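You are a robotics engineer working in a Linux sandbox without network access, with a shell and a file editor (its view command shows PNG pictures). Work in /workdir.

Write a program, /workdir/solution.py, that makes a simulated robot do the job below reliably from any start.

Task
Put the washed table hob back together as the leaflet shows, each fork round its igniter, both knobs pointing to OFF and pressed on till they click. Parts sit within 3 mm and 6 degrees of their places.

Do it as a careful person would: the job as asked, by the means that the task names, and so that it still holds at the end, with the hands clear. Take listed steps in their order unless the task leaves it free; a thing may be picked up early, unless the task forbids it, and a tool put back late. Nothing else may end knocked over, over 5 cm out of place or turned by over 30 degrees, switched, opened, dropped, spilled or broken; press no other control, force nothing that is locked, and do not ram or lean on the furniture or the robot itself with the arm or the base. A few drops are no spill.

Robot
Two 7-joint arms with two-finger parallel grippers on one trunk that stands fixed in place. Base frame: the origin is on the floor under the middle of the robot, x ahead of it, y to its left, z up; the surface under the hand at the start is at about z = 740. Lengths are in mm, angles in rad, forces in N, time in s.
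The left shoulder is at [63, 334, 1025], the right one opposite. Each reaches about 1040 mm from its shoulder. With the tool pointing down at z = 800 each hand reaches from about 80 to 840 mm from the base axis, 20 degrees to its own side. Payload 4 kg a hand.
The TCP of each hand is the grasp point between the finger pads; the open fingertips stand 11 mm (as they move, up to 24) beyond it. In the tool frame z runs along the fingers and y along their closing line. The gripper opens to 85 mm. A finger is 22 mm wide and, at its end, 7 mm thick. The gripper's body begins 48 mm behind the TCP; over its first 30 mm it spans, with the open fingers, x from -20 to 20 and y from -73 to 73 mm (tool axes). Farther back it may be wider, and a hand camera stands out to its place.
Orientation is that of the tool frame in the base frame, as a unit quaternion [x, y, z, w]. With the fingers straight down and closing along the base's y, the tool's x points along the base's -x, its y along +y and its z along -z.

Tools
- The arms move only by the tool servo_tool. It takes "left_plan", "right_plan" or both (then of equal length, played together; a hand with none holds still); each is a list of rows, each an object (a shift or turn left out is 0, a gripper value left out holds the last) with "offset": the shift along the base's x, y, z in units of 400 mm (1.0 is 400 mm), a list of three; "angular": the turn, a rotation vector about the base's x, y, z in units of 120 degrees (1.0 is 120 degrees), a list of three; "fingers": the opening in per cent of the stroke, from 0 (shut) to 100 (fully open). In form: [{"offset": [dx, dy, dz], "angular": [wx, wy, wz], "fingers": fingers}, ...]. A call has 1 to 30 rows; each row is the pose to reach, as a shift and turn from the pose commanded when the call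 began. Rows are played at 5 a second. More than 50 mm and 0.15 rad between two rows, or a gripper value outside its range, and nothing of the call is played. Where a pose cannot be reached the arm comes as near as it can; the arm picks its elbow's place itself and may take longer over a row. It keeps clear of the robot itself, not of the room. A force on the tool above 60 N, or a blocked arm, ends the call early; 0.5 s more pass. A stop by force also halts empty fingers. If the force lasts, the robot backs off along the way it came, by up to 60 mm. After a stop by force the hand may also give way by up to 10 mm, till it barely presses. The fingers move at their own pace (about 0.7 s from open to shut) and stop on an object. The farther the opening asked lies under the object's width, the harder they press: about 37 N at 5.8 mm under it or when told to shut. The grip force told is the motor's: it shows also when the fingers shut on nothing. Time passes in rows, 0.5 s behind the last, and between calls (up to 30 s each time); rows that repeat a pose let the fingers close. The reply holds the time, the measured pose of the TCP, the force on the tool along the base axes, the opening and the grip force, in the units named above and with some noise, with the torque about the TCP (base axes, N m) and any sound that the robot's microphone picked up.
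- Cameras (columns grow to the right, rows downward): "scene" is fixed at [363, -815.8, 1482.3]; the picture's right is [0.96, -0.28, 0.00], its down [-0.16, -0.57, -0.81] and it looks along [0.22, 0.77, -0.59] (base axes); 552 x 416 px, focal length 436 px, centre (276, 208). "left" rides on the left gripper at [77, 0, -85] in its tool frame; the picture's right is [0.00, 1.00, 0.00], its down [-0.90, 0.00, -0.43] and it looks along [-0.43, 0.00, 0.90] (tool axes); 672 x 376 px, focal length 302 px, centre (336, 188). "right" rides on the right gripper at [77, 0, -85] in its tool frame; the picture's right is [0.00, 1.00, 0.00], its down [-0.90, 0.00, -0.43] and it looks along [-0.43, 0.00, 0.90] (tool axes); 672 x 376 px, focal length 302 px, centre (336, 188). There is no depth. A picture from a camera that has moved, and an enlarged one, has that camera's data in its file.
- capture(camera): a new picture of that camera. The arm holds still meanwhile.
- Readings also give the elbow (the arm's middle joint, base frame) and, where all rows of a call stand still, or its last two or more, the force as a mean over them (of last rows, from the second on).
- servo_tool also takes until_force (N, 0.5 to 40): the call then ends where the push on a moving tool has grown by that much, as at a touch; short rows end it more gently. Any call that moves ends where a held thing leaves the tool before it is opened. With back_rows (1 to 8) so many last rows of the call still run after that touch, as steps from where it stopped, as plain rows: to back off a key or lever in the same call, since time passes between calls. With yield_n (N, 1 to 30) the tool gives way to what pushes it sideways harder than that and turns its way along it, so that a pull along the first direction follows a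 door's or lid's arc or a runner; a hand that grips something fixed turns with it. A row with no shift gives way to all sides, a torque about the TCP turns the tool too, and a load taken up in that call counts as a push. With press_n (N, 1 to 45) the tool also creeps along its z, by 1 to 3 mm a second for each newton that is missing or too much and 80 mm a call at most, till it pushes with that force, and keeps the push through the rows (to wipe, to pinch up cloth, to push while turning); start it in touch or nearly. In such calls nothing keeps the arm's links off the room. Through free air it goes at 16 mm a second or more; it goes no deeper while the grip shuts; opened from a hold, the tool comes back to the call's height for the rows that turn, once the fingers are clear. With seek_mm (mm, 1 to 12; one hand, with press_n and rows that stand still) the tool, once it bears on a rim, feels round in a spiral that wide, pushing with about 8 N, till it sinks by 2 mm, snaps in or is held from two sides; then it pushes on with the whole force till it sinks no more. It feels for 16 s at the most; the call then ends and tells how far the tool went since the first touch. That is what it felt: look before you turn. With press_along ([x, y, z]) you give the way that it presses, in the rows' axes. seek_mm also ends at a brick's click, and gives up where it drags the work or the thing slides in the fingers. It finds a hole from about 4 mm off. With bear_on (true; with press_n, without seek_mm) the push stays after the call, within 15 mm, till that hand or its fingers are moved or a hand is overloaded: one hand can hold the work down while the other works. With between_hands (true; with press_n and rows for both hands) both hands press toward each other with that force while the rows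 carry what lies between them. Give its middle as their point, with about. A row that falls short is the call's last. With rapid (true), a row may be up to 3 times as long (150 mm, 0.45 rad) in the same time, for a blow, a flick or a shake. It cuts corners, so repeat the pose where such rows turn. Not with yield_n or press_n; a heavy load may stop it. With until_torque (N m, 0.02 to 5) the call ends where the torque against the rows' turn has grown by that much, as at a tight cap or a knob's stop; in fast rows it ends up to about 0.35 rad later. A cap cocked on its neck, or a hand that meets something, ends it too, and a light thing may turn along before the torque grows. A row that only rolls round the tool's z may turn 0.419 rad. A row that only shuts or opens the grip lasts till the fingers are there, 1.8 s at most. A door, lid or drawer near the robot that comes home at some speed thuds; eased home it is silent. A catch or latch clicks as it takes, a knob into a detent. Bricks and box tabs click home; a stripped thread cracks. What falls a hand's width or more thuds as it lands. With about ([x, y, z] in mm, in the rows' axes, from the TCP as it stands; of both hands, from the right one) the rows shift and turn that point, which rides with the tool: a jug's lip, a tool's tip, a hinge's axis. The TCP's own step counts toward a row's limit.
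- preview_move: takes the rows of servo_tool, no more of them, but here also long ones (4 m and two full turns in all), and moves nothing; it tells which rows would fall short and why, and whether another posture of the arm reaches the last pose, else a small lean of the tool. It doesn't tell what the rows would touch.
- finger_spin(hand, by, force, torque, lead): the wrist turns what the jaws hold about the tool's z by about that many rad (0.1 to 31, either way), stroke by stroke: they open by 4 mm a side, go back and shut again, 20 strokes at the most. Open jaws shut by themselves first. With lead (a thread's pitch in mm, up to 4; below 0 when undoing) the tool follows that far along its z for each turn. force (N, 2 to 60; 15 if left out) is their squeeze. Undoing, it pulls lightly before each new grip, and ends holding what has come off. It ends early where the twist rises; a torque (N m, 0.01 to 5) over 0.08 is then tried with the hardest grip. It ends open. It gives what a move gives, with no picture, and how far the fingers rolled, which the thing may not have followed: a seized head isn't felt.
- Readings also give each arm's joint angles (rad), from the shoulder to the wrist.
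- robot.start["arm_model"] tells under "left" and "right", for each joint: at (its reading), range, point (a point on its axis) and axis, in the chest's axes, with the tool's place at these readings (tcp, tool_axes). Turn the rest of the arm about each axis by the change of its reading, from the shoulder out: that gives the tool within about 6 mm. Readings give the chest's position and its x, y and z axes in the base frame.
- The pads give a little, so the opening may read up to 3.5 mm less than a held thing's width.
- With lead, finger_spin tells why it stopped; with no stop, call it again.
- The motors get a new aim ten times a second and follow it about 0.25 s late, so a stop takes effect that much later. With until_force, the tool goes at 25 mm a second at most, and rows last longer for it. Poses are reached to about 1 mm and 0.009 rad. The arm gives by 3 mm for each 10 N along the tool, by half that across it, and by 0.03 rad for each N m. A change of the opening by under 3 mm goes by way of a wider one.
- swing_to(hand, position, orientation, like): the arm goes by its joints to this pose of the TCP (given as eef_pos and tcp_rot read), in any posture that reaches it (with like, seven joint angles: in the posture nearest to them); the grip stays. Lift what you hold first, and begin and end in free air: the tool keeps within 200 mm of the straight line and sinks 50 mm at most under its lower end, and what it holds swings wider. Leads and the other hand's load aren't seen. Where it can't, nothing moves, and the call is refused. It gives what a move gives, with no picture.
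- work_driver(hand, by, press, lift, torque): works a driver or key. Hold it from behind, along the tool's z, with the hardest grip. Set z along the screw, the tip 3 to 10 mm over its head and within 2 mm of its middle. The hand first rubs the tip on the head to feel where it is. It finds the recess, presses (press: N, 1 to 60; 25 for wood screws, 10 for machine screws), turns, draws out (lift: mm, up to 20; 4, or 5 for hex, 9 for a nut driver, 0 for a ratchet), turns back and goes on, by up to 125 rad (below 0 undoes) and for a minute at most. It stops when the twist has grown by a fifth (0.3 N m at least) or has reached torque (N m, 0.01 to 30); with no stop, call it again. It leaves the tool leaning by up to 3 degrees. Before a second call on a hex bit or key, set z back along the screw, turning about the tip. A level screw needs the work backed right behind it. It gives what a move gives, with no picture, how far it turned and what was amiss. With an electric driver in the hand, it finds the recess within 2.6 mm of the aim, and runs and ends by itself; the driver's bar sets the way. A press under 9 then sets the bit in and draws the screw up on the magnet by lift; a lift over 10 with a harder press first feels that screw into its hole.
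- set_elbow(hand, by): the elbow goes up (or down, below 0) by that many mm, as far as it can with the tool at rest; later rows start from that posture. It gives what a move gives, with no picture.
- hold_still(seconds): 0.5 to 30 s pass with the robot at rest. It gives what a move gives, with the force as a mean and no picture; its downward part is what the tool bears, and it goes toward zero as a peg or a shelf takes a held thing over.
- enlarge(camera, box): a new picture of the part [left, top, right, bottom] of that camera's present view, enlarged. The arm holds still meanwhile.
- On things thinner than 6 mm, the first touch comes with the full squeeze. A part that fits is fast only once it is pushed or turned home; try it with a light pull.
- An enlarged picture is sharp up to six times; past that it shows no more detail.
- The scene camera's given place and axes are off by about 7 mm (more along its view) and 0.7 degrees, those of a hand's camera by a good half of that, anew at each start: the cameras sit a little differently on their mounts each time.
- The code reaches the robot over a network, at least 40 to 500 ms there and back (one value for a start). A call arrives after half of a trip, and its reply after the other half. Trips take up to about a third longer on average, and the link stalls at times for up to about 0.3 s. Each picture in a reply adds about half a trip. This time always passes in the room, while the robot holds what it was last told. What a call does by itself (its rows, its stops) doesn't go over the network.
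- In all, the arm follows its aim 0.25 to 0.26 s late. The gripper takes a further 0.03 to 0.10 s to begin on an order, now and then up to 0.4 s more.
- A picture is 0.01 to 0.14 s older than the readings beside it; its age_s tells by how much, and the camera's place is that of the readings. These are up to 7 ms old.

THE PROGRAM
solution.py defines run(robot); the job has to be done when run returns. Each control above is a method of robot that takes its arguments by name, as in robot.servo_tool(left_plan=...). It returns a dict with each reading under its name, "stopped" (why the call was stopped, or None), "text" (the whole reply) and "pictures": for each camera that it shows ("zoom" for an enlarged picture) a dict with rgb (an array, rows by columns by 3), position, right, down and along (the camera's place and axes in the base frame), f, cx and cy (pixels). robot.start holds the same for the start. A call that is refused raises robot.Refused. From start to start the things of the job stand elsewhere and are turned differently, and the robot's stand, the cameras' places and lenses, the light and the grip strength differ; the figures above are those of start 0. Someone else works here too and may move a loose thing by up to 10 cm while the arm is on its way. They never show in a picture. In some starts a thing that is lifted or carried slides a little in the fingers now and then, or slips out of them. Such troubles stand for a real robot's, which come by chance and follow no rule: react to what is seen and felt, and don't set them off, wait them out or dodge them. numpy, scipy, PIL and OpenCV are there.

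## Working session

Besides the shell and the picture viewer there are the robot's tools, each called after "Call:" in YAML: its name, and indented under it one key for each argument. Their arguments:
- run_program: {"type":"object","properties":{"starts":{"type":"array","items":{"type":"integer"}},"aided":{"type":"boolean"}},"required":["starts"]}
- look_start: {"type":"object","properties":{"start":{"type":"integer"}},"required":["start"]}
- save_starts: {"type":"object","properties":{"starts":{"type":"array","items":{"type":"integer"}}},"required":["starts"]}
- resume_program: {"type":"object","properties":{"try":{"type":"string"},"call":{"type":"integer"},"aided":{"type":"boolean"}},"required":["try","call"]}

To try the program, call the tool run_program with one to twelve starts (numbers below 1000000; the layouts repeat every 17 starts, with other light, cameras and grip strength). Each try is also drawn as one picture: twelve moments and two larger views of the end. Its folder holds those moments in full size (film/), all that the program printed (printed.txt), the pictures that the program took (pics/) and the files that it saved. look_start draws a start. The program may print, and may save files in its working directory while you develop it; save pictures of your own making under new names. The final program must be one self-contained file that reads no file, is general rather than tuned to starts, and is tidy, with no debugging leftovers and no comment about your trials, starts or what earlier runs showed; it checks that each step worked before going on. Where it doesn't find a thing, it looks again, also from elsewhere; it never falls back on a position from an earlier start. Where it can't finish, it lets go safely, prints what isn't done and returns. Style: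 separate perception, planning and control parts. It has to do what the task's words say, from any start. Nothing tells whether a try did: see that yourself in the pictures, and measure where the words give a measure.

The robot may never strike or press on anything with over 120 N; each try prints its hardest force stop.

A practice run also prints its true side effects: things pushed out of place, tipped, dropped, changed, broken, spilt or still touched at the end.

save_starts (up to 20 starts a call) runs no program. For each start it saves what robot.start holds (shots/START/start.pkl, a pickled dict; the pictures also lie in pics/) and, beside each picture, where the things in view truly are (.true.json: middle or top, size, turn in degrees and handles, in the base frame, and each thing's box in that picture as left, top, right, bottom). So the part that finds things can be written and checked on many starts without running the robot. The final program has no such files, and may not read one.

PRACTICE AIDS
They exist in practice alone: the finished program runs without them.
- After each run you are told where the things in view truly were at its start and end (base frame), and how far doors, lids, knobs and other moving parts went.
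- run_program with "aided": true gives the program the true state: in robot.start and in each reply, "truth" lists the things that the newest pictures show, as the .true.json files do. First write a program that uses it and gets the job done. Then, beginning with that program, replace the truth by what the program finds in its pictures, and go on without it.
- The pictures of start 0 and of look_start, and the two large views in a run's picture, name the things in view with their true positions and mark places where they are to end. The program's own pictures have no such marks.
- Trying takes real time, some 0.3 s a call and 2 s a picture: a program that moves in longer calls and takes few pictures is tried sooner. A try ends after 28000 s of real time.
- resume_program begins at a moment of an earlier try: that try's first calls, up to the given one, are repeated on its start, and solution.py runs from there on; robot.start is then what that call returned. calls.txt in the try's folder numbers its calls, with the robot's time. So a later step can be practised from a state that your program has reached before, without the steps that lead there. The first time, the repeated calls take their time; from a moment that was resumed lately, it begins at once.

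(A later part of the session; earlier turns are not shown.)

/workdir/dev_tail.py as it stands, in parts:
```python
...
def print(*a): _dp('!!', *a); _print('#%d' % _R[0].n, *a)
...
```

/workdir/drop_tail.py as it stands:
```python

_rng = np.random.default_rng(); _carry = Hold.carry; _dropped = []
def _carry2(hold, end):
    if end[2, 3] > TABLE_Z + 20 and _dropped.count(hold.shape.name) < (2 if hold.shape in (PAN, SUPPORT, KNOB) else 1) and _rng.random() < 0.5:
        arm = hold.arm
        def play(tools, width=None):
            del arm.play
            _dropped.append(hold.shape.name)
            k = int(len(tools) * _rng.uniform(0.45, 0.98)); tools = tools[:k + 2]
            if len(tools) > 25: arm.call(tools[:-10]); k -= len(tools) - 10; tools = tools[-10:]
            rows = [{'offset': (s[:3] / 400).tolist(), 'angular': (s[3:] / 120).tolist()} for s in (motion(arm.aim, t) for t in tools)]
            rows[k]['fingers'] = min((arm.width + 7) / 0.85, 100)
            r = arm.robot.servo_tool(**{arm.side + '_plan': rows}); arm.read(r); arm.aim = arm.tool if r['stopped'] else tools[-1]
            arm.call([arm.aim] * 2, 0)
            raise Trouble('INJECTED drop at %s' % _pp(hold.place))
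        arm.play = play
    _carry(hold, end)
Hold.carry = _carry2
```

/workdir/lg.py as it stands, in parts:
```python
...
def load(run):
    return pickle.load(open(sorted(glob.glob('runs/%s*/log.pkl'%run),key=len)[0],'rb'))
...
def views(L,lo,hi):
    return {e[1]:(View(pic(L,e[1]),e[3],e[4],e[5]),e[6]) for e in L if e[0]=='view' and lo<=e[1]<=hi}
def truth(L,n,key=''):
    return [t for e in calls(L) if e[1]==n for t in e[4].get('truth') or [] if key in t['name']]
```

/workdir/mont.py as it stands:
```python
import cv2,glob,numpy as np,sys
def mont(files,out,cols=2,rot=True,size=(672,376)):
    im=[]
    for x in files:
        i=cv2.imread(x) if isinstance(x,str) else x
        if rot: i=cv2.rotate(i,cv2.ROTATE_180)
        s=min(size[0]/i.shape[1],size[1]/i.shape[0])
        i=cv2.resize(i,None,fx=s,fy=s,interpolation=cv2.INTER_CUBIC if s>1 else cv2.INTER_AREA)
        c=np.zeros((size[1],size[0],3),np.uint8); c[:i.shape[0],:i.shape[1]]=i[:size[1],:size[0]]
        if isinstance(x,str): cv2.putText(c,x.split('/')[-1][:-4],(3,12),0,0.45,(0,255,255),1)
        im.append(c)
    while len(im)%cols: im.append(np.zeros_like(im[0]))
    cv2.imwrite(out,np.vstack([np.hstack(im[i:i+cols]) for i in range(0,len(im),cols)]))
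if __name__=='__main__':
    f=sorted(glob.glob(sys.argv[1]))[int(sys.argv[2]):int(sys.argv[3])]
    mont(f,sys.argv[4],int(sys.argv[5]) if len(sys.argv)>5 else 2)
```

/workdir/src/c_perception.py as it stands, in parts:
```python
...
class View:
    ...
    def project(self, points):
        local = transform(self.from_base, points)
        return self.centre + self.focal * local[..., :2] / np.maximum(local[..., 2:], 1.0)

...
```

```bash
cd /workdir && cat src/f_job.py; ls runs | tail -5
```

```text
# ======================================================================================
# The job: keeping track of the things, and the steps of the leaflet
# ======================================================================================

# Views of the whole table: the arm, the camera's place, and the tool's lean. The first four are always taken.
OVERVIEWS = [('left', (560, 380, 1160), 0), ('left', (620, 380, 1160), 28),
             ('right', (560, -180, 1160), 0), ('right', (620, -180, 1160), 28),
             ('left', (620, 130, 1160), 28), ('left', (560, 100, 1130), 0),
             ('left', (620, 540, 1130), 20), ('right', (620, -50, 1130), 28)]
# Views of one spot: how far the camera is short of it and to its side, its height, and the tool's turn and lean.
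NEAR_LOOKS = [(0, 0, 1080, 0, 25), (-100, 0, 1070, 0, 0), (100, 0, 1070, 0, 38), (-100, 0, 1070, 90, 0),
              (-100, 0, 1070, -90, 0)]
CALIBRATION_LOOKS = [(120, 0, 1040, 0, 35), (210, 80, 1010, 100, 0), (210, -80, 1010, -100, 0), (200, 0, 960, 0, 10)]


def camera_at(eye, yaw, lean):
    """The tool pose that brings the hand camera to a point."""
    return hand_pose(eye, yaw, lean) @ pose(-CAMERA_MOUNT[:3, 3])


class Workplace:
    """The two arms, and what they have seen of the hob and the parts."""

    def __init__(self, robot, shapes):
        self.arms = {side: Arm(robot, side) for side in SHOULDERS}
        self.parts = [Thing(shape) for shape in shapes]
        self.hob = []

    def things(self, but=None):
        return [thing for thing in self.hob + self.parts if thing.place is not None and thing is not but]

    def use(self, side):
        """Gives an arm, with the other one out of its way."""
        for arm in self.arms.values():
            if arm.side != side:
                self.park(arm)
        return self.arms[side]

    def park(self, arm):
        if not arm.parked:
            outward = np.sign(SHOULDERS[arm.side][1])
            rest = hand_pose((350, 480 * outward, 990), 25 * outward)
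            self.go(arm, rest)
            arm.unwind(rest)
            arm.parked = True

    def park_both(self):
        for side in ('right', 'left'):
            self.park(self.arms[side])

    def go(self, arm, goal):
        """Takes an empty hand to a pose that need not be met exactly."""
        try:
            arm.travel(goal, self.things(), width=85)
        except Trouble as trouble:
            print(f'{arm.side} arm: {trouble}')

    def look_from(self, side, tool):
        self.go(self.use(side), tool)
        return self.arms[side].look()

    def loose_sightings(self, arm, view):
        """The parts on the table in a view, without the pictures of them on the leaflet behind the hob."""
        def on_table(place):
            x, y, _ = transform(inverse(hob), place[:3, 3])
            return not (-150 < x < 95 and abs(y) < 200) and not (abs(y) < 250 and place[0, 3] > hob[0, 3] + 170)

        hob, fixed = self.hob[0].place, [thing for thing in self.things() if thing.fixed]
        return [fit for fit in find_parts(view, arm.table, fixed) if on_table(fit.place)]

    def assign(self, sightings):
        """Gives each part whose place is not known the best spot that no other part claims."""
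        for part in self.parts:
            if part.place is None:
                part.place = best_spot([fit for fit in sightings if fit.shape is part.shape and all(
                    apart(fit.place, other.place) > 25 for other in self.things() if not other.fixed)])

    def survey(self):
        """Finds the hob and the parts, and how each camera sits on its mount."""
        self.park_both()
        for number, (side, eye, lean) in enumerate(OVERVIEWS):
            if number < 4 or not self.hob:
                self.arms[side].views.append(self.look_from(side, camera_at(eye, 0, lean)))
                found = find_hob(self.arms[side].views[-1])
                self.hob = self.hob or ([] if found is None else hob_things(found))
        if not self.hob:
            raise Trouble('the hob was not found')
        self.assign([fit for arm in self.arms.values() for view in arm.views for fit in self.loose_sightings(arm, view)])
        for side in ('right', 'left'):
            self.calibrate(self.arms[side])
        for part in self.parts:
            if part.place is None:
                self.search(part)

    def calibrate(self, arm):
        x, y, _ = self.hob[0].place[:3, 3]
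        y = y + 100 if arm.side == 'left' else min(y - 100, 0)
        for shift in (0, -50, 50):
            yaw = bearing(arm.side, (x - 120, y + shift, 0))
            for back, aside, z, turn, lean in CALIBRATION_LOOKS:
                arm.views.append(self.look_from(arm.side, camera_at((x - back, y + shift + aside, z), yaw + turn, lean)))
            correction = calibrate(arm.views, self.things())
            if correction is not None:
                arm.correction, arm.views = correction, []
                return
        raise Trouble(f'the {arm.side} camera could not be calibrated')

    def near_looks(self, point):
        """Arms and tool poses that give good views of a point; those of the arm that is not parked first."""
        looks = []
        for side in sorted(SHOULDERS, key=lambda side: self.arms[side].parked):
            for back, aside, z, turn, lean in NEAR_LOOKS:
                yaw = bearing(side, point) + turn
                tool = camera_at(np.r_[point[:2], z] - back * direction(yaw) + aside * direction(yaw + 90), yaw, lean)
                if posture_cost(side, tool[None], 0)[0] < 8:
                    looks.append((side, tool))
        return looks

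    def search(self, part, near=None):
        """Looks for a part round the place where it was last, on and off the table; then over the whole table."""
        part.place, views = None, {}
        looks = [] if near is None else self.near_looks(near[:3, 3])[:4]
        for number, (side, tool) in enumerate(looks + [(side, camera_at(eye, 0, lean)) for side, eye, lean in OVERVIEWS]):
            view = self.look_from(side, tool)
            self.assign(self.loose_sightings(self.arms[side], view))
            views = dict([*views.items(), (view, self.arms[side].table)][-2:])
            if part.place is None and 0 < number < len(looks):
                fit = find_fallen(views, part.shape, near[:3, 3], self.things())
                part.place = fit and settled(fit.place)
            if part.place is not None:
                return
        part.place = near
        raise Trouble(f'the {part.shape.name} was not found')


@dataclass
class Step:
    """A step of the leaflet, done once for each burner."""
    kind: str
    bases: tuple            # the kinds of things that it is centred on; it rests on or against the last
    height: float           # of its underside above the table when seated
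    turn: float             # its heading against the hob's; None where that is free
    rise: float             # how far its rim may seem to stand above where it belongs
    push: float             # the force at which setting it down ends

    def shape(self, size):
        sized = {'head': HEADS, 'ring': RINGS, 'cover': COVERS}
        return sized[self.kind][size] if self.kind in sized else next(s for s in PART_SHAPES if s.kind == self.kind)


LEAFLET = [Step('pan', ('burner',), 50, None, 2.9, 4),
           Step('head', ('burner',), 57, 180, 4.5, 4),
           Step('ring', ('burner', 'head'), 76, None, 2.2, 4),
           Step('cover', ('burner', 'ring'), 81, None, 2.4, 4),
           Step('support', ('burner', 'pan'), 50, 45, 4.0, 5),
           Step('knob', ('spindle',), 52, 0, 5.0, 16)]
MOST_GOES = 50


def misfits(shape, place, seat, step):
    """How far a part is off its seat sideways, in heading, upward and downward, as shares of what may be."""
    turn = 0 if step.turn is None else wrap(heading(place) - heading(seat), shape.period)
    above, rim = (place - seat)[2, 3], np.radians(tilt(place)) * shape.radius
    return np.array([apart(place, seat) / 2.6, abs(turn) / 4.5, (above + rim) / step.rise, -above / 3.5])


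class Assembly:
    def __init__(self, robot):
        self.site = Workplace(robot, [step.shape(size) for step in LEAFLET for size in BURNER_AT])
        self.planner = Planner()
        self.seated = {}        # (kind, size) -> the thing that is in its place on the hob
        self.shaken = False     # whether something went wrong since the seated parts were last looked over

    def seat_pose(self, step, size):
        middle = np.mean([self.seated[kind, size].place[:2, 3] for kind in step.bases], axis=0)
        return pose(np.r_[middle, TABLE_Z + step.height], heading(self.site.hob[0].place) + (step.turn or 0))

    def in_place(self, place, step, size):
        return misfits(step.shape(size), place, self.seat_pose(step, size), step).max() < 1

    def confirm(self, arm, part):
        """Tells whether a picture shows the part about where it is thought to be, and notes its exact place."""
        view, others = arm.look(), [thing for thing in self.site.things(part) if thing.fixed]
        reach, freedom = (12, LYING) if lies_flat(part.place) else (5, PROPPED)
        fit = locate(view, part.shape, part.place, reach, others, freedom=freedom)
        unmoved = quality(fit) > 0.62 and apart(fit.place, part.place) < 3
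        if fit.cover > 0.4 and (unmoved or quality(fit) > 0.72 and looks_like(view, part.shape, fit.place, arm.table)):
            part.place = fit.place
            return True
        return False

    def approach(self, part, seat):
        """Brings a hand over the part and confirms its place from there.

        Gives the transfer, and whether it ends at the seat.
        """
        hovering = None
        for _ in range(5):
            transfer, last = self.planner.route(part.shape, part.place, seat, self.site.things(part), hovering)
            if transfer is None:
                raise Trouble('no grip takes it to its place')
            arm = self.site.use(transfer.side)
            if hovering and hovering.side == transfer.side and differences(transfer.grasp, hovering.grasp) < 30:
                return transfer, last
            over = pose((0, 0, part.shape.height + 38)) @ transfer.grasp
            try:
                arm.travel(over, self.site.things(), width=transfer.opening)
            except Trouble:
                self.planner.failed.append(transfer)
                raise
            hovering = transfer if self.confirm(arm, part) else None
            if not hovering:
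                self.site.search(part, part.place)
        raise Trouble('its place could not be confirmed')

    def sight_base(self, view, step, size, part):
        """Measures anew the thing that the part is to rest on."""
        base = self.seated[step.bases[-1], size]
        fit = locate(view, base.shape, base.place, 3, [*self.site.things(base), part], turned=False)
        if quality(fit) > 0.72 and fit.cover > 0.25:
            base.place = pose((fit.place - base.place)[:3, 3] / 2) @ base.place

    def seat(self, hold, end, step, size):
        """Lowers the held part into its place, and corrects it till a picture shows it there or a knob clicks."""
        arm, shape, planned = hold.arm, hold.shape, end @ hold.grip.holding
        view = hold.watch()
        self.sight_base(view, step, size, Thing(shape, hold.place))
        for go in range(4):
            arm.clicked = False
            yaw = heading(planned @ hold.held if step.turn is None else end)
            short = hold.lower(pose(self.seat_pose(step, size)[:3, 3], yaw), step.push)
            if shape is KNOB and not arm.clicked:
                arm.seek(22)
            elif shape not in (KNOB, PAN) and go and short > 2.5:
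                arm.seek(8)
            if shape is KNOB and arm.clicked:
                return
            hold.watch()
            if shape is not KNOB and self.in_place(hold.place, step, size):
                hold.centre(self.seat_pose(step, size))
                return
        raise Trouble('it does not go into its place')

    def inspect(self, views, part, step, size):
        """Tells whether the part sits in its place. Where the views don't show it there, it is searched for."""
        shape, seat, others = part.shape, self.seat_pose(step, size), self.site.things(part)
        start = pose(np.r_[part.place[:2, 3], seat[2, 3]], heading(part.place))
        level = locate(views[0], shape, start, 6, others, turned=shape is not SUPPORT)
        free = refine(views, shape, level.place, LOOSE, others)
        off = np.r_[misfits(shape, level.place, seat, step)[:2], misfits(shape, free.place, seat, step)[2:]]
        if quality(level) > 0.6 and off.max() < 1:
            part.place = level.place
            return True
        self.shaken = True
        self.site.search(part, part.place)
        return self.in_place(part.place, step, size)

    def bring(self, part, step, size):
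        """Moves the part to its seat, or else to a spot on the table. Tells whether it is seated."""
        transfer, last = self.approach(part, step and self.seat_pose(step, size))
        hold = Hold(self.site.arms[transfer.side], part.shape, transfer.grip, self.site.things(part))
        try:
            hold.take(transfer.start)
            hold.carry(transfer.end)
            if last:
                self.seat(hold, transfer.end, step, size)
            else:
                hold.watch()
                hold.lower(transfer.end, 4, slack=4)
        except Trouble:
            self.planner.failed.append(transfer)
            hold.put_aside()
            raise
        finally:
            part.place = settled(hold.place)
            hold.let_go()
        return last and self.inspect([hold.arm.look()], part, step, size)

    def attempt(self, part, step=None, size=None):
        """One go at a part: toward its seat in a step, or with none out of the way. After a trouble, finds it again."""
        try:
            part.fixed = self.bring(part, step, size)
        except Trouble as trouble:
            print(f'{part.shape.name}: {trouble}')
            self.shaken = True
            self.site.park_both()
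            self.site.search(part, part.place)
            part.fixed = step is not None and part.shape is not KNOB and self.in_place(part.place, step, size)
        if part.fixed:
            self.seated[step.kind, size] = part

    def review(self):
        """Looks over the seated parts. One that is out of place counts as loose again, and so do those over it."""
        for base, size in itertools.product(('burner', 'spindle'), BURNER_AT):
            stack = [step for step in LEAFLET if step.bases[0] == base and (step.kind, size) in self.seated]
            looks = self.site.near_looks(self.seated[base, size].place[:3, 3])[:2] if stack else []
            views, sound = [self.site.look_from(*look) for look in looks], True
            for step in stack:
                part = self.seated[step.kind, size]
                if sound and views[0].outline(part.shape, part.place, self.site.things(part)).cover > 0.5:
                    sound = self.inspect(views, part, step, size)
                if not sound:
                    self.seated.pop((step.kind, size)).fixed = False
        self.shaken = not all(part.fixed or lies_flat(part.place) for part in self.site.parts)

    def choose(self):
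        """The part, the step and the burner that are due next: within a step, those of the easiest pairing."""
        def effort(part, size):
            seat = self.seat_pose(step, size)
            transfer = self.planner.direct(part.shape, part.place, seat, self.site.things(part))
            return min(cost_of(transfer), 30) + apart(part.place, seat) / 200

        step = next(step for step in LEAFLET if any((step.kind, size) not in self.seated for size in BURNER_AT))
        sizes = [size for size in BURNER_AT if (step.kind, size) not in self.seated]
        loose = [part for part in self.site.parts if not part.fixed and part.shape.kind == step.kind]
        pairings = [list(zip(parts, sizes)) for parts in itertools.permutations(loose)
                    if all(part.shape is step.shape(size) for part, size in zip(parts, sizes))]
        part, size = min(pairings, key=lambda pairs: sum(effort(*pair) for pair in pairs))[0]
        return part, step, size

    def assemble(self):
        """Follows the leaflet. A part that has come to lie askew is first cleared away, the topmost first."""
        self.site.survey()
        self.seated = dict(zip(itertools.product(('burner', 'spindle'), BURNER_AT), self.site.hob[1:]))
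        for _ in range(MOST_GOES):
            loose = [part for part in self.site.parts if not part.fixed]
            strays = [part for part in loose if not lies_flat(part.place)]
            if strays:
                self.attempt(max(strays, key=lambda part: part.place[2, 3] + part.shape.height))
            elif loose and not self.shaken:
                self.attempt(*self.choose())
            else:
                self.review()
                if all(part.fixed for part in self.site.parts):
                    return
        raise Trouble('too much went wrong')


def run(robot):
    assembly = Assembly(robot)
    try:
        assembly.assemble()
    except Trouble as trouble:
        print(f'Stopped: {trouble}.')
    assembly.site.park_both()
    undone = [part.shape.name for part in assembly.site.parts if not part.fixed]
    print('Not done: ' + ', '.join(undone) if undone else 'The hob is put together.')
024_start24
024_start28
024_start30
024_start32
025_start17
```

```bash
cd /workdir && ls -la runs | tail -12; ls -la runs/025_start17; cat runs/025_start17/printed.txt 2>/dev/null | head -50; cmp solution.py <(cat sol.py dev_tail.py drop_tail.py) && echo same
```

```text
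drwxr-xr-x  4 agent agent 4096 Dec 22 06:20 023_start14
drwxr-xr-x  4 agent agent 4096 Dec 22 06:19 023_start16
drwxr-xr-x  4 agent agent 4096 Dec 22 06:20 023_start9
drwxr-xr-x  4 agent agent 4096 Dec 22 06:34 024_start17
drwxr-xr-x  4 agent agent 4096 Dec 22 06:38 024_start18
drwxr-xr-x  4 agent agent 4096 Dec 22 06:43 024_start19
drwxr-xr-x  4 agent agent 4096 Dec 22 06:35 024_start21
drwxr-xr-x  4 agent agent 4096 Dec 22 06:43 024_start24
drwxr-xr-x  4 agent agent 4096 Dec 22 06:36 024_start28
drwxr-xr-x  4 agent agent 4096 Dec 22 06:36 024_start30
drwxr-xr-x  4 agent agent 4096 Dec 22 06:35 024_start32
drwxr-xr-x  3 agent agent 4096 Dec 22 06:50 025_start17
total 1488
drwxr-xr-x  3 agent agent    4096 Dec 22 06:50 .
drwxr-xr-x 51 agent agent    4096 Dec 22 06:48 ..
-rw-r--r--  1 agent agent    1162 Jan  1  1970 calls.txt
drwxr-xr-x  2 agent agent    4096 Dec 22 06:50 film
-rw-r--r--  1 agent agent 1423417 Jan  1  1970 film.png
-rw-r--r--  1 agent agent    1839 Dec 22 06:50 printed.txt
-rw-r--r--  1 agent agent   76576 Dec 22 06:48 solution.py
{'stopped': None, 'clock': 124.8, 'chest position': [-0.0, 0.2, 1024.7], 'chest axes': [[1.0, 0.0, 0.0], [0.0, 1.0, 0.0], [0.0, 0.0, 1.0]]}
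clock: 124.8 | left_eef_pos: [698.0, 243.9, 866.5] | left_tcp_rot: [0.93, -0.195, 0.063, -0.305] | left_force: [0.1, -0.2, -1.1] | left_torque: [-0.08, 0.04, -0.02] | left_grip_width: 4.5 | left_gripper_force: 20.7 | left_joint angles: [3.061, -1.419, 1.587, 1.145, 1.963, 1.983, -0.525] | left_elbow: [476.8, 348.8, 1094.8] | left hand out of reach, approached as far as the arm can: row 12 (row 12: joint 1 at its end (1 is at the shoul ... -0.778, 0.126, -0.333, 1.923, 0.045, 1.098, -0.01] | right_elbow: [92.1, -369.4, 1442.8] | left joints allow a turn about the tool's z of: [3.491, -2.443] | chest position: [-0.0, 0.2, 1024.7] | chest axes: [[1.0, 0.0, 0.0], [0.0, 1.0, 0.0], [0.0, 0.0, 1.0]]
gap [85.64146192  6.35640184]
gap [-16.4  84.9  -2.3   0.3  -0.    6.3]
[-26.   6.   2. 111.  -0.  63.   3.] 135.3 [-0.2 -0.3 -0.2  0.   0.  -0.3]
{'stopped': None, 'clock': 135.3, 'chest position': [-0.0, 0.2, 1024.7], 'chest axes': [[1.0, 0.0, 0.0], [0.0, 1.0, 0.0], [0.0, 0.0, 1.0]]}
clock: 135.3 | left_eef_pos: [349.8, 479.7, 989.8] | left_tcp_rot: [0.977, 0.214, 0.0, 0.0] | left_force: [-0.7, -0.3, -1.1] | left_torque: [0.0, -0.04, -0.01] | left_grip_width: 4.5 | left_gripper_force: 20.9 | left_joint angles: [-0.45, 0.11, 0.033, 1.934, -0.003, 1.098, 0.054] | left_elbow: [99.3, 354.4, 1440.9] | right_eef_pos: [350.2, -479.8, 990.2] | right_tcp_rot: [0.976, -0.217, 0.0, 0.0] | right_force: [-0.4, 0.5, 0.5] | right_torq ... _grip_width: 85.3 | right_gripper_force: 0.0 | right_joint angles: [-0.778, 0.126, -0.333, 1.923, 0.045, 1.098, -0.01] | right_elbow: [92.1, -369.4, 1442.8] | chest position: [-0.0, 0.2, 1024.7] | chest axes: [[1.0, 0.0, 0.0], [0.0, 1.0, 0.0], [0.0, 0.0, 1.0]]
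same
```

Call:
run_program:
  starts: [17,4,7,11]
  aided: true

```text
start 17: the program ran to its end; ended at 893 s after 437 calls; force stops 0; side effects: none; picture: runs/026_start17/film.png
truly, at the start (base frame, mm): table hob middle [728.0, 141.0, 780.0], turned -94.0 degrees; drip pan middle [565.0, 579.0, 745.0], turned -157.0 degrees; large burner head middle [494.0, 402.0, 751.0], turned -83.0 degrees; large flame ring middle [355.0, 361.0, 745.0], turned -172.0 degrees; large flame cover middle [431.0, 128.0, 747.0], turned -37.0 degrees; pan support middle [826.0, 529.0, 770.0], turned 48.0 degrees; drip pan middle [432.0, -181.0, 745.0], turned -132.0 degrees; small burner head middle [499.0, 280.0, 751.0], turned -137.0 degrees; small flame ring middle [503.0, 28.0, 745.0], turned -157.0 degrees; small flame cover middle [363.0, 233.0, 747.0], turned -115.0 degrees; pan support middle [846.0, -251.0, 770.0], turned 23.0 degrees; hob knob middle [348.0, 496.0, 754.0], turned 102.0 degrees; hob knob middle [693.0, -148.0, 754.0], turned -65.0 degrees
truly, at the end (base frame, mm): table hob middle [728.0, 141.0, 780.0], turned -94.0 degrees; drip pan middle [754.0, 241.0, 795.0], turned 112.0 degrees; large burner head middle [748.0, 243.0, 808.0], turned -94.0 degrees; large flame ring middle [753.0, 242.0, 821.0], turned 71.0 degrees; large flame cover middle [753.0, 242.0, 828.0], turned -27.0 degrees; pan support middle [753.0, 241.0, 820.0], turned 86.0 degrees; drip pan middle [738.0, 38.0, 795.0], turned -150.0 degrees; small burner head middle [729.0, 38.0, 808.0], turned -94.0 degrees; small flame cover middle [738.0, 38.0, 828.0], turned -29.0 degrees; pan support middle [738.0, 38.0, 820.0], turned 86.0 degrees; hob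 knob middle [629.0, 188.0, 806.0], turned -94.0 degrees; hob knob middle [623.0, 109.0, 806.0], turned -94.0 degrees
#49    search drip pan (564.6 580.0 740.0 h-0.0 t0.0)
#59 drip pan: INJECTED drop at (752.7 240.5 831.0 h-124.2 t0.2)
#64    search drip pan (745.2 277.6 807.4 h-0.3 t15.2)
#86 drip pan: INJECTED drop at (739.7 287.5 843.2 h-121.7 t0.1)
#92    search drip pan (719.8 374.0 771.4 h-0.0 t27.7)
#146 large burner head: INJECTED drop at (718.3 251.5 838.1 h176.3 t0.2)
#151    search large burner head (684.0 293.8 794.9 h-98.2 t20.7)
#198 small burner head: INJECTED drop at (709.4 40.7 832.0 h176.0 t0.2)
#203    search small burner head (694.0 68.6 792.3 h-172.4 t2.1)
#266 small flame ring: INJECTED drop at (653.8 36.5 823.4 h-22.2 t0.2)
#271    search small flame ring (593.5 28.4 788.2 h-1.5 t2.3)
#346 pan support: INJECTED drop at (803.3 367.1 835.1 h154.8 t0.3)
#349    search pan support (810.7 431.5 740.0 h-11.7 t0.0)
#437 The hob is put together.
#437 robot 893s real 1366s

start 4: the program ran to its end; ended at 1223 s after 512 calls; force stops 0; side effects: none; picture: runs/026_start4/film.png
truly, at the start (base frame, mm): table hob middle [708.0, 69.0, 780.0], turned -90.0 degrees; drip pan middle [490.0, 479.0, 745.0], turned -40.0 degrees; large burner head middle [485.0, 163.0, 751.0], turned 113.0 degrees; large flame ring middle [355.0, 75.0, 745.0], turned -82.0 degrees; large flame cover middle [492.0, 42.0, 747.0], turned -65.0 degrees; pan support middle [757.0, 534.0, 770.0], turned 80.0 degrees; drip pan middle [442.0, -299.0, 745.0], turned -9.0 degrees; small burner head middle [429.0, -141.0, 751.0], turned 75.0 degrees; small flame ring middle [378.0, -6.0, 745.0], turned -7.0 degrees; small flame cover middle [507.0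, 292.0, 747.0], turned -48.0 degrees; pan support middle [760.0, -292.0, 770.0], turned 116.0 degrees; hob knob middle [703.0, 334.0, 754.0], turned -120.0 degrees; hob knob middle [592.0, -184.0, 754.0], turned -146.0 degrees
truly, at the end (base frame, mm): table hob middle [708.0, 69.0, 780.0], turned -90.0 degrees; drip pan middle [726.0, 172.0, 795.0], turned -40.0 degrees; large burner head middle [721.0, 171.0, 808.0], turned -90.0 degrees; large flame ring middle [726.0, 171.0, 821.0], turned -59.0 degrees; large flame cover middle [727.0, 171.0, 828.0], turned -42.0 degrees; pan support middle [725.0, 172.0, 820.0], turned 0.0 degrees; drip pan middle [725.0, -32.0, 795.0], turned -45.0 degrees; pan support middle [726.0, -32.0, 820.0], turned 180.0 degrees; hob knob middle [613.0, 208.0, 803.0], turned -45.0 degrees
#42 drip pan: INJECTED drop at (648.9 327.4 820.3 h-107.2 t0.1)
#47    search drip pan (645.7 348.2 756.7 h1.4 t14.3)
#84 drip pan: INJECTED drop at (609.9 -195.4 824.0 h-90.0 t0.4)
#89    search drip pan (565.1 -233.4 754.1 h0.2 t12.0)
#154 small burner head: INJECTED drop at (608.8 -57.3 822.7 h-126.9 t0.1)
#159    search small burner head (585.3 -59.7 789.7 h-117.0 t3.9)
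#242 large flame cover: INJECTED drop at (652.9 135.6 831.3 h-18.8 t0.3)
#247    search large flame cover (604.2 93.2 795.7 h-0.1 t21.5)
#291 small flame cover: INJECTED drop at (676.6 58.7 832.7 h-14.8 t0.3)
#296    search small flame cover (656.5 117.2 791.5 h-0.8 t9.6)
#323 small flame cover: the fingers met something on the way down
#326    search small flame cover (501.2 99.4 740.0 h0.0 t0.0)
#368 small flame cover: it does not go into its place
#371    search small flame cover (500.6 -100.3 740.0 h-0.0 t0.0)
#408 pan support: INJECTED drop at (726.1 170.4 847.8 h135.0 t0.0)
#413    search pan support (725.3 171.7 789.3 h45.3 t0.1)
#432 pan support: INJECTED drop at (754.6 -136.8 859.6 h-160.6 t0.1)
#437    search pan support (760.1 -147.4 775.1 h9.2 t23.8)
#483 hob knob: INJECTED drop at (647.0 198.7 860.6 h-13.7 t0.5)
#511 Stopped: the hob knob was not found.
#512 Not done: hob knob, hob knob
#512 robot 1223s real 1926s

start 7: the program ran to its end; ended at 1000 s after 370 calls; force stops 0; side effects: none; picture: runs/026_start7/film.png
truly, at the start (base frame, mm): table hob middle [693.0, 199.0, 780.0], turned -91.0 degrees; drip pan middle [467.0, 638.0, 745.0], turned 117.0 degrees; large burner head middle [473.0, 417.0, 751.0], turned -88.0 degrees; large flame ring middle [445.0, 211.0, 745.0], turned -71.0 degrees; large flame cover middle [479.0, 324.0, 747.0], turned -133.0 degrees; pan support middle [719.0, 634.0, 770.0], turned 108.0 degrees; drip pan middle [444.0, -139.0, 745.0], turned -76.0 degrees; small burner head middle [407.0, 84.0, 751.0], turned -134.0 degrees; small flame ring middle [498.0, 86.0, 745.0], turned -38.0 degrees; small flame cover middle [388.0, 357.0, 747.0], turned -117.0 degrees; pan support middle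 [844.0, -194.0, 770.0], turned 48.0 degrees; hob knob middle [613.0, 483.0, 754.0], turned 2.0 degrees; hob knob middle [634.0, -74.0, 754.0], turned -90.0 degrees
truly, at the end (base frame, mm): table hob middle [693.0, 199.0, 780.0], turned -91.0 degrees; drip pan middle [712.0, 301.0, 795.0], turned 122.0 degrees; large burner head middle [707.0, 300.0, 808.0], turned -90.0 degrees; large flame ring middle [712.0, 301.0, 821.0], turned -31.0 degrees; large flame cover middle [525.0, 235.0, 747.0], turned 114.0 degrees; pan support middle [719.0, 634.0, 770.0], turned 108.0 degrees; drip pan middle [711.0, 98.0, 795.0], turned -37.0 degrees; small burner head middle [702.0, 97.0, 808.0], turned -91.0 degrees; small flame ring middle [711.0, 97.0, 821.0], turned -1.0 degrees; small flame cover middle [388.0, 357.0, 747.0], turned -117.0 degrees; pan support middle [844.0, -194.0, 770.0], turned 48.0 degrees; hob knob middle [613.0, 483.0, 754.0], turned 2.0 degrees; hob knob middle [634.0, -74.0, 754.0], turned -90.0 degrees
#42 drip pan: INJECTED drop at (710.8 311.3 838.8 h-119.4 t0.1)
#47    search drip pan (694.9 362.0 800.4 h-0.1 t17.2)
#83 drip pan: INJECTED drop at (642.8 7.2 840.7 h-148.8 t0.2)
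#89    search drip pan (603.9 -45.6 776.9 h-1.2 t15.3)
#136 large burner head: INJECTED drop at (651.8 322.7 844.1 h179.7 t0.6)
#141    search large burner head (622.2 332.4 790.2 h-174.7 t2.9)
#185 small burner head: INJECTED drop at (682.5 97.4 833.6 h179.5 t0.2)
#190    search small burner head (678.3 62.1 793.7 h151.9 t6.8)
#236 large flame ring: INJECTED drop at (643.3 270.8 838.2 h9.8 t0.3)
#241    search large flame ring (586.1 246.0 790.2 h-7.6 t0.5)
#288 small flame ring: INJECTED drop at (683.2 107.1 841.4 h-20.5 t0.4)
#293    search small flame ring (647.7 97.1 795.3 h-3.3 t6.4)
#340 large flame cover: INJECTED drop at (599.8 306.8 824.6 h16.9 t0.3)
#369 Stopped: the large flame cover was not found.
#370 Not done: large flame cover, small flame cover, pan support, pan support, hob knob, hob knob
#370 robot 1000s real 1460s

start 11: the program ran to its end; ended at 1348 s after 438 calls; force stops 0; side effects: none; picture: runs/026_start11/film.png
truly, at the start (base frame, mm): table hob middle [686.0, 91.0, 780.0], turned -95.0 degrees; drip pan middle [399.0, 514.0, 745.0], turned 144.0 degrees; large burner head middle [359.0, 229.0, 751.0], turned -93.0 degrees; large flame ring middle [474.0, 267.0, 745.0], turned -60.0 degrees; large flame cover middle [430.0, 131.0, 747.0], turned 98.0 degrees; pan support middle [665.0, 444.0, 770.0], turned -78.0 degrees; drip pan middle [498.0, -309.0, 745.0], turned 150.0 degrees; small burner head middle [424.0, 26.0, 751.0], turned -70.0 degrees; small flame ring middle [338.0, 123.0, 745.0], turned 8.0 degrees; small flame cover middle [361.0, -79.0, 747.0], turned -96.0 degrees; pan support middle [761.0, -265.0, 770.0], turned -86.0 degrees; hob knob middle [410.0, 365.0, 754.0], turned 174.0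 degrees; hob knob middle [484.0, -134.0, 754.0], turned -75.0 degrees
truly, at the end (base frame, mm): table hob middle [686.0, 91.0, 780.0], turned -95.0 degrees; drip pan middle [713.0, 192.0, 795.0], turned 122.0 degrees; large burner head middle [706.0, 192.0, 808.0], turned -94.0 degrees; large flame cover middle [430.0, 131.0, 747.0], turned 98.0 degrees; pan support middle [665.0, 444.0, 770.0], turned -78.0 degrees; drip pan middle [696.0, -11.0, 795.0], turned 179.0 degrees; small burner head middle [514.0, 56.0, 751.0], turned 174.0 degrees; small flame ring middle [338.0, 123.0, 745.0], turned 8.0 degrees; small flame cover middle [361.0, -79.0, 747.0], turned -96.0 degrees; pan support middle [761.0, -265.0, 770.0], turned -86.0 degrees; hob knob middle [484.0, -134.0, 754.0], turned -75.0 degrees
ner head (622.9 184.3 795.9 h156.1 t18.9)
#227 small burner head: INJECTED drop at (581.4 12.4 826.7 h-175.7 t0.3)
#230    search small burner head (513.2 47.8 740.0 h84.4 t0.0)
#238 small burner head: no grip takes it to its place
#241    search small burner head (513.2 47.6 740.0 h84.4 t0.0)
#249 small burner head: no grip takes it to its place
#252    search small burner head (513.1 47.8 740.0 h84.3 t0.0)
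#260 small burner head: no grip takes it to its place
#263    search small burner head (513.2 47.7 740.0 h84.3 t0.0)
#271 small burner head: no grip takes it to its place
#274    search small burner head (513.2 47.7 740.0 h84.4 t0.0)
#282 small burner head: no grip takes it to its place
#286    search small burner head (512.9 47.6 740.0 h84.3 t0.0)
#294 small burner head: no grip takes it to its place
#297    search small burner head (513.2 47.7 740.0 h84.4 t0.0)
#305 small burner head: no grip takes it to its place
#309    search small burner head (513.4 47.7 740.0 h84.3 t0.0)
#317 small burner head: no grip takes it to its place
#320    search small burner head (513.1 47.9 740.0 h84.2 t0.0)
#328 small burner head: no grip takes it to its place
#331    search small burner head (513.2 47.8 740.0 h89.8 t0.0)
#343 small burner head: no grip takes it to its place
#346    search small burner head (513.2 47.6 740.0 h84.5 t0.0)
#354 small burner head: no grip takes it to its place
#357    search small burner head (513.0 47.7 740.0 h84.4 t0.0)
#365 small burner head: no grip takes it to its place
#368    search small burner head (513.2 47.7 740.0 h84.4 t0.0)
#376 small burner head: no grip takes it to its place
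#380    search small burner head (513.0 47.6 740.0 h84.5 t0.0)
#388 small burner head: no grip takes it to its place
#391    search small burner head (513.2 47.4 740.0 h84.3 t0.0)
#399 small burner head: no grip takes it to its place
#403    search small burner head (512.8 47.7 740.0 h84.3 t0.0)
#411 small burner head: no grip takes it to its place
#414    search small burner head (513.2 47.8 740.0 h84.3 t0.0)
#422 small burner head: no grip takes it to its place
#426    search small burner head (513.0 47.8 740.0 h84.4 t0.0)
#434 small burner head: no grip takes it to its place
#437    search small burner head (513.1 47.7 740.0 h84.5 t0.0)
#437 Stopped: too much went wrong.
#438 Not done: small burner head, large flame ring, small flame ring, large flame cover, small flame cover, pan support, pan support, hob knob, hob knob
#438 robot 1348s real 2124s
```

```bash
cd /workdir; ls runs/026_start4 runs/026_start4/pics | head -20; tail -40 runs/026_start4/dev.txt | cut -c1-220; echo; tail -30 runs/026_start7/dev.txt | cut -c1-220; cat lg.py sf.py tr.py
```

```text
runs/026_start4:
calls.txt
dev.txt
film
film.png
log.pkl
pics
printed.txt
solution.py

runs/026_start4/pics:
000_left.json
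000_left.png
000_right.json
000_right.png
000_scene.json
000_scene.png
008_left.json
008_left.png
011_left.json
   => inspect large flame cover True
   #454 inspect    locate   pan support       q1.05 c0.86 d[-0.2 -0.3 0.0] r[0.0 0.0 0.0] (725.2 171.7 790.0 h45.3 t0.0)
   #454 inspect    refine   pan support       q1.06 c0.84 d[0.2 0.3 -0.4] r[0.1 -0.1 -0.0] (725.3 172.0 789.6 h45.2 t0.1)
      misfit inspect [ 0.41  0.05  0.   -0.  ]
      misfit inspect [ 0.47  0.05 -0.05  0.12]
   => inspect pan support True
   #458 inspect    locate   drip pan          q1.19 c1.00 d[-0.8 1.8 0.0] r[0.0 0.0 -0.0] (724.7 -32.1 790.0 h-90.0 t0.0)
   #458 inspect    refine   drip pan          q1.20 c0.97 d[0.2 0.2 -0.6] r[-0.4 0.5 -0.0] (724.9 -32.0 789.4 h-90.0 t0.6)
      misfit inspect [ 0.55  0.    0.   -0.  ]
      misfit inspect [0.51 0.   0.1  0.17]
   => inspect drip pan True
   #458 inspect    locate   small flame cover q1.07 c1.00 d[-0.4 -0.1 0.0] r[0.0 0.0 0.0] (725.3 -33.9 821.0 h30.1 t0.0)
   #458 inspect    refine   small flame cover q1.01 c1.00 d[0.2 -0.1 -1.0] r[-0.6 -0.7 -0.0] (725.5 -33.9 820.0 h30.1 t0.9)
      misfit inspect [ 0.32  0.    0.   -0.  ]
      misfit inspect [ 0.29  0.   -0.26  0.28]
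   => inspect small flame cover True
1016s review done
   #460 confirm    locate   pan support       q0.99 c0.77 d[-0.3 -0.0 0.0] r[0.0 0.0 0.1] (418.8 -100.6 740.0 h-134.9 t0.0)
1019s pan support right last=True cost 0.2 lean 5 from az31 d377 tw14 to az23 d683 tw22
   #464 took w6.8 F[-0.9, -0.4, -2.7]
   #466 watch      fit_held pan support       q0.88 c0.54 d[0.6 -0.3 -0.7] r[-0.1 0.2 -0.5] (724.1 -33.1 845.6 h-134.3 t0.3)
   #466 sight_base locate   drip pan          q1.16 c0.80 d[0.1 0.1 0.0] r[0.0 0.0 -0.0] (724.8 -32.0 790.0 h-90.0 t0.0)
   #468 lower short 0.3 off [-0.4  0.2] F[-0.4, 0.0, -2.1]
   #469 watch      fit_held pan support       q0.70 c0.54 d[0.2 -0.1 -0.2] r[0.0 0.1 0.0] (725.2 -32.2 790.8 h-134.8 t0.3)
      misfit  [ 0.2   0.04  0.28 -0.2 ]
   #472 inspect    locate   pan support       q1.06 c0.52 d[0.5 -0.5 0.0] r[0.0 0.0 -0.5] (725.5 -32.5 790.0 h-135.3 t0.0)
   #472 inspect    refine   pan support       q1.06 c0.53 d[-0.0 0.0 0.0] r[-0.0 0.0 -0.0] (725.5 -32.5 790.0 h-135.3 t0.0)
      misfit inspect [ 0.08  0.07  0.   -0.  ]
      misfit inspect [ 0.08  0.08  0.01 -0.  ]
   => inspect pan support True
   #475 confirm    locate   hob knob          q0.98 c1.00 d[2.1 1.6 0.0] r[0.0 0.0 -2.2] (704.3 335.0 740.0 h-30.3 t0.0)
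1046s hob knob left last=True cost 1.0 lean -0 from az0 d644 tw-31 to az-22 d589 tw22
   #479 took w12.0 F[-0.3, 0.6, -0.3]
!! hob knob: INJECTED drop at (647.0 198.7 860.6 h-13.7 t0.5)
      fallen [486, 488] None
      fallen [488, 490] None
      fallen [490, 492] None
!! Stopped: the hob knob was not found.
!! Not done: hob knob, hob knob
!! robot 1223s real 1926s

   => inspect drip pan True
   #315 inspect    locate   small burner head q0.96 c1.00 d[0.4 0.4 0.0] r[0.0 0.0 0.4] (711.1 96.5 797.0 h178.6 t0.0)
   #315 inspect    refine   small burner head q1.01 c1.00 d[-0.1 -0.1 0.3] r[-0.5 -0.2 -0.1] (711.0 96.4 797.3 h178.5 t0.5)
      misfit inspect [ 0.41  0.18  0.   -0.  ]
      misfit inspect [ 0.37  0.19  0.11 -0.09]
   => inspect small burner head True
812s review done
   #317 confirm    locate   small flame ring  q1.00 c1.00 d[0.4 -0.0 0.0] r[0.0 0.0 1.1] (481.1 158.5 740.0 h41.2 t0.0)
815s small flame ring left last=True cost 1.2 lean 5 from az-22 d453 tw3 to az-20 d690 tw19
   #321 took w45.8 F[0.0, 0.0, 0.1]
   #323 watch      fit_held small flame ring  q0.99 c0.90 d[-0.3 0.1 -0.1] r[-0.1 -1.1 -0.3] (682.0 99.5 840.5 h-0.6 t1.5)
   #323 sight_base locate   small burner head q0.77 c0.81 d[-0.4 0.2 0.0] r[0.0 0.0 0.2] (710.7 96.8 797.0 h178.8 t0.0)
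   #325 lower short 0.0 off [0.3 1.7] F[-0.2, 0.0, 1.2]
   #326 watch      fit_held small flame ring  q0.92 c0.90 d[-0.2 0.1 0.1] r[-0.1 -0.6 0.0] (710.5 98.1 815.9 h-0.7 t0.6)
      misfit  [0.64 0.   0.08 0.02]
   #330 inspect    locate   small flame ring  q1.08 c1.00 d[0.2 -0.7 0.0] r[0.0 0.0 0.0] (710.8 96.2 816.0 h-0.7 t0.0)
   #330 inspect    refine   small flame ring  q1.10 c0.83 d[-0.4 -0.0 -1.0] r[-0.2 0.3 0.0] (710.3 96.2 815.0 h-0.7 t0.4)
      misfit inspect [ 0.18  0.    0.   -0.  ]
      misfit inspect [ 0.15  0.   -0.37  0.27]
   => inspect small flame ring True
   #332 confirm    locate   large flame cover q0.84 c1.00 d[0.2 0.3 0.0] r[0.0 0.0 0.0] (478.6 324.2 740.0 h0.0 t0.0)
842s large flame cover left last=True cost 1.2 lean -0 from az-1 d419 tw1 to az-3 d652 tw32
   #336 took w59.1 F[0.1, -0.4, -1.5]
!! large flame cover: INJECTED drop at (599.8 306.8 824.6 h16.9 t0.3)
      fallen [343, 345] None
      fallen [345, 347] None
      fallen [347, 350] None
!! Stopped: the large flame cover was not found.
!! Not done: large flame cover, small flame cover, pan support, pan support, hob knob, hob knob
!! robot 1000s real 1460s
import pickle,glob,cv2,numpy as np
from sol import *
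def load(run):
    return pickle.load(open(sorted(glob.glob('runs/%s*/log.pkl'%run),key=len)[0],'rb'))
def calls(L): return [e for e in L if e[0]=='call']
def pic(L,n):
    e=[e for e in L if e[0]=='call' and e[1]==n][0]; c,p=next(iter(e[4]['pictures'].items()))
    return dict(p,rgb=cv2.imdecode(p['rgb'],-1))
def fits(L,n=None): return [e for e in L if e[0]=='fit' and (n is None or e[1]==n)]
def view(L,n,old=False):
    f=fits(L,n)[0]; return View(pic(L,n),f[7],f[8],f[9])
def toolof(r,side): return pose(r[side+'_eef_pos'],rotation=Rotation.from_quat(r[side+'_tcp_rot']).as_matrix())
def views(L,lo,hi):
    return {e[1]:(View(pic(L,e[1]),e[3],e[4],e[5]),e[6]) for e in L if e[0]=='view' and lo<=e[1]<=hi}
def truth(L,n,key=''):
    return [t for e in calls(L) if e[1]==n for t in e[4].get('truth') or [] if key in t['name']]
from lg import *
from tv import draw,SH
import mont,sys
SH.update({s.name:s for s in [*BURNERS.values(),SPINDLE]})
ims=[]
for a in sys.argv[2:]:
    run,n,*o=a.split(':'); L=load(run); n=int(n); v=view(L,n); F=[f for f in fits(L,n) if f[2]!='refine']
    ims.append(draw(v,[(SH[f[3]],f[4 if 'e' in o else 5]) for f in F] if 'n' not in o else [],3 if 'w' not in o else 2,crop=25 if 'w' not in o else None,mask='w' in o))
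mont.mont(ims,'v/a.png',int(sys.argv[1]),True,(640,520))
from lg import *
import sys
from tv import tplace
np.set_printoptions(suppress=True)
L=load(sys.argv[1]); lo,hi=int(sys.argv[2]),int(sys.argv[3]); key=sys.argv[4]; last=dict(L[0][1]); side='left'
for e in calls(L):
    _,n,name,kw,r=e; last.update(r)
    if 'left_plan' in kw: side='left'
    if 'right_plan' in kw: side='right'
    if lo<=n<=hi:
        t=toolof(last,side); T=sorted([x for x in r.get('truth') or [] if key in x['name']],key=lambda x:np.linalg.norm(np.array(x['centre'])-t[:3,3]))[:1]
        print(n,name[:3],side[0],t[:3,3].round(1),'yaw %.0f'%heading(t),'w',last[side+'_grip_width'],'F',last[side+'_force'],[(tplace(x)[1][:3,3].round(1),x['yaw'],x['tilt'],x['foot_top_z'][1]) for x in T],{k:v for k,v in kw.items() if 'plan' not in k and k!='camera'},(r['stopped'] or '')[:70].replace('stopped in row','R'),r.get('heard') or '')
```

View /workdir/runs/026_start4/film.png

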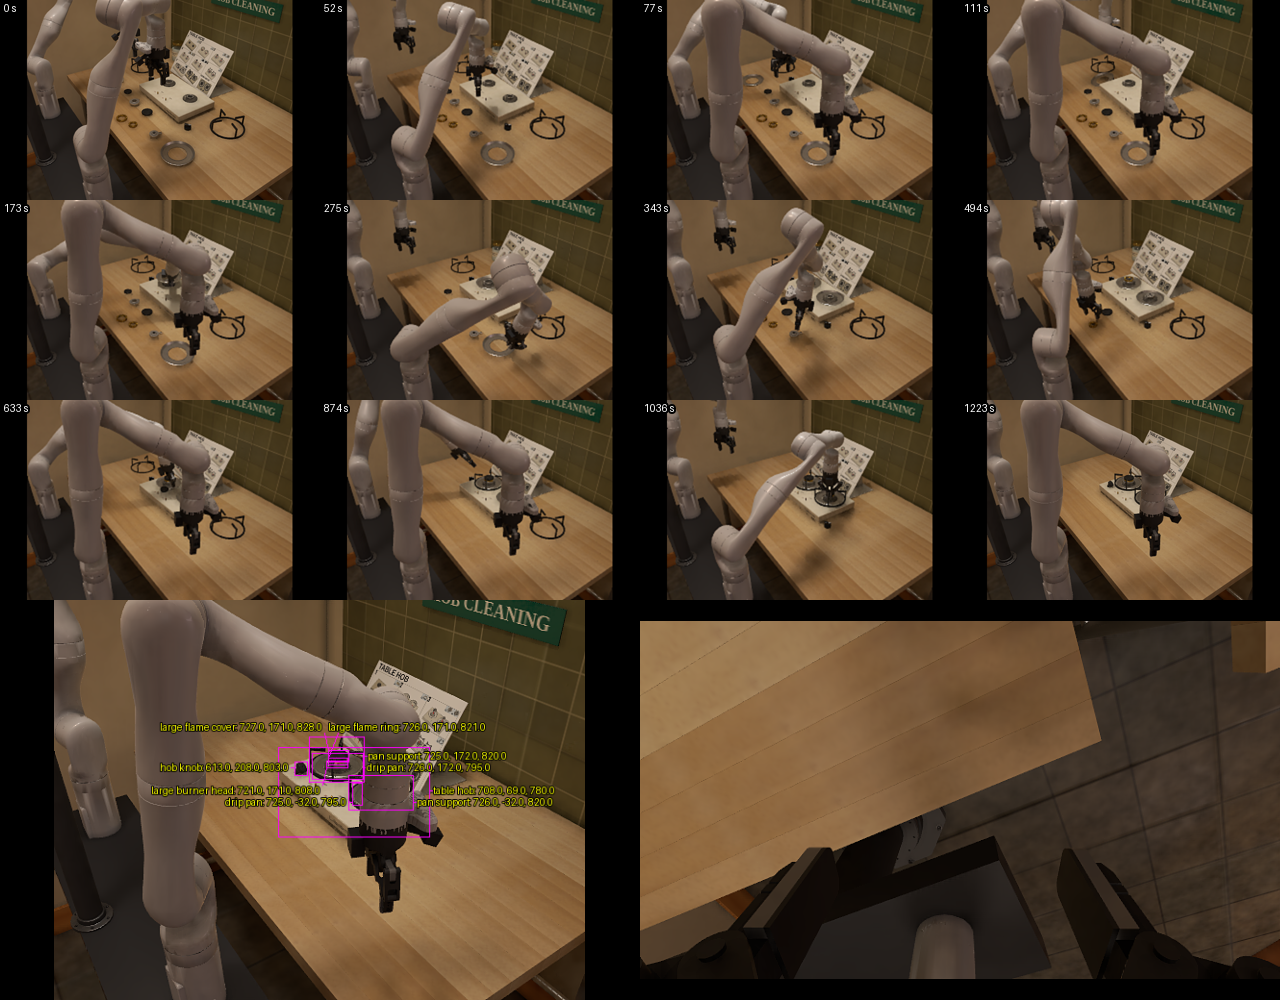

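```bash
cd /workdir && cat > t22.py <<'E'
from lg import *
import mont
ims=[]
for run,ns,key in (('026_start4',(486,488,490),'knob'),('026_start7',(343,345,347),'large flame cover')):
    L=load(run)
    for n in ns:
        T=truth(L,n,key); v=views(L,n,n)[n][0]
        for t in T: print(run,n,{k:x for k,x in t.items() if k in('centre','yaw','tilt','foot_top_z','size')})
        t=min(T,key=lambda t:abs(t['centre'][1]-210))
        c=np.int32(v.project(np.array(t['centre']))); im=np.uint8(v.rgb)
        im=cv2.copyMakeBorder(im,70,70,70,70,0)[c[1]:c[1]+140,c[0]:c[0]+140]
        ims.append(cv2.resize(im,None,fx=3,fy=3,interpolation=cv2.INTER_CUBIC))
cv2.imwrite('v/a.png',np.vstack([np.hstack(ims[:3]),np.hstack(ims[3:])])[...,::-1])
E
python3 t22.py
```

```text
026_start4 486 {'centre': [613.0, 208.0, 803.0], 'size': [36.0, 36.0, 28.0], 'yaw': -45.0, 'tilt': 129, 'foot_top_z': [781.0, 826.0]}
026_start4 486 {'centre': [602.0, -171.0, 754.0], 'size': [36.0, 36.0, 28.0], 'yaw': -142.0, 'tilt': 0, 'foot_top_z': [740.0, 768.0]}
026_start4 488 {'centre': [613.0, 208.0, 803.0], 'size': [36.0, 36.0, 28.0], 'yaw': -45.0, 'tilt': 129, 'foot_top_z': [781.0, 826.0]}
026_start4 488 {'centre': [602.0, -171.0, 754.0], 'size': [36.0, 36.0, 28.0], 'yaw': -142.0, 'tilt': 0, 'foot_top_z': [740.0, 768.0]}
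026_start4 490 {'centre': [613.0, 208.0, 803.0], 'size': [36.0, 36.0, 28.0], 'yaw': -45.0, 'tilt': 129, 'foot_top_z': [781.0, 826.0]}
026_start4 490 {'centre': [602.0, -171.0, 754.0], 'size': [36.0, 36.0, 28.0], 'yaw': -142.0, 'tilt': 0, 'foot_top_z': [740.0, 768.0]}
026_start7 343 {'centre': [525.0, 235.0, 747.0], 'size': [60.0, 60.0, 14.0], 'yaw': 114.0, 'tilt': 180, 'foot_top_z': [740.0, 754.0]}
026_start7 345 {'centre': [525.0, 235.0, 747.0], 'size': [60.0, 60.0, 14.0], 'yaw': 114.0, 'tilt': 180, 'foot_top_z': [740.0, 754.0]}
026_start7 347 {'centre': [525.0, 235.0, 747.0], 'size': [60.0, 60.0, 14.0], 'yaw': 114.0, 'tilt': 180, 'foot_top_z': [740.0, 754.0]}
```

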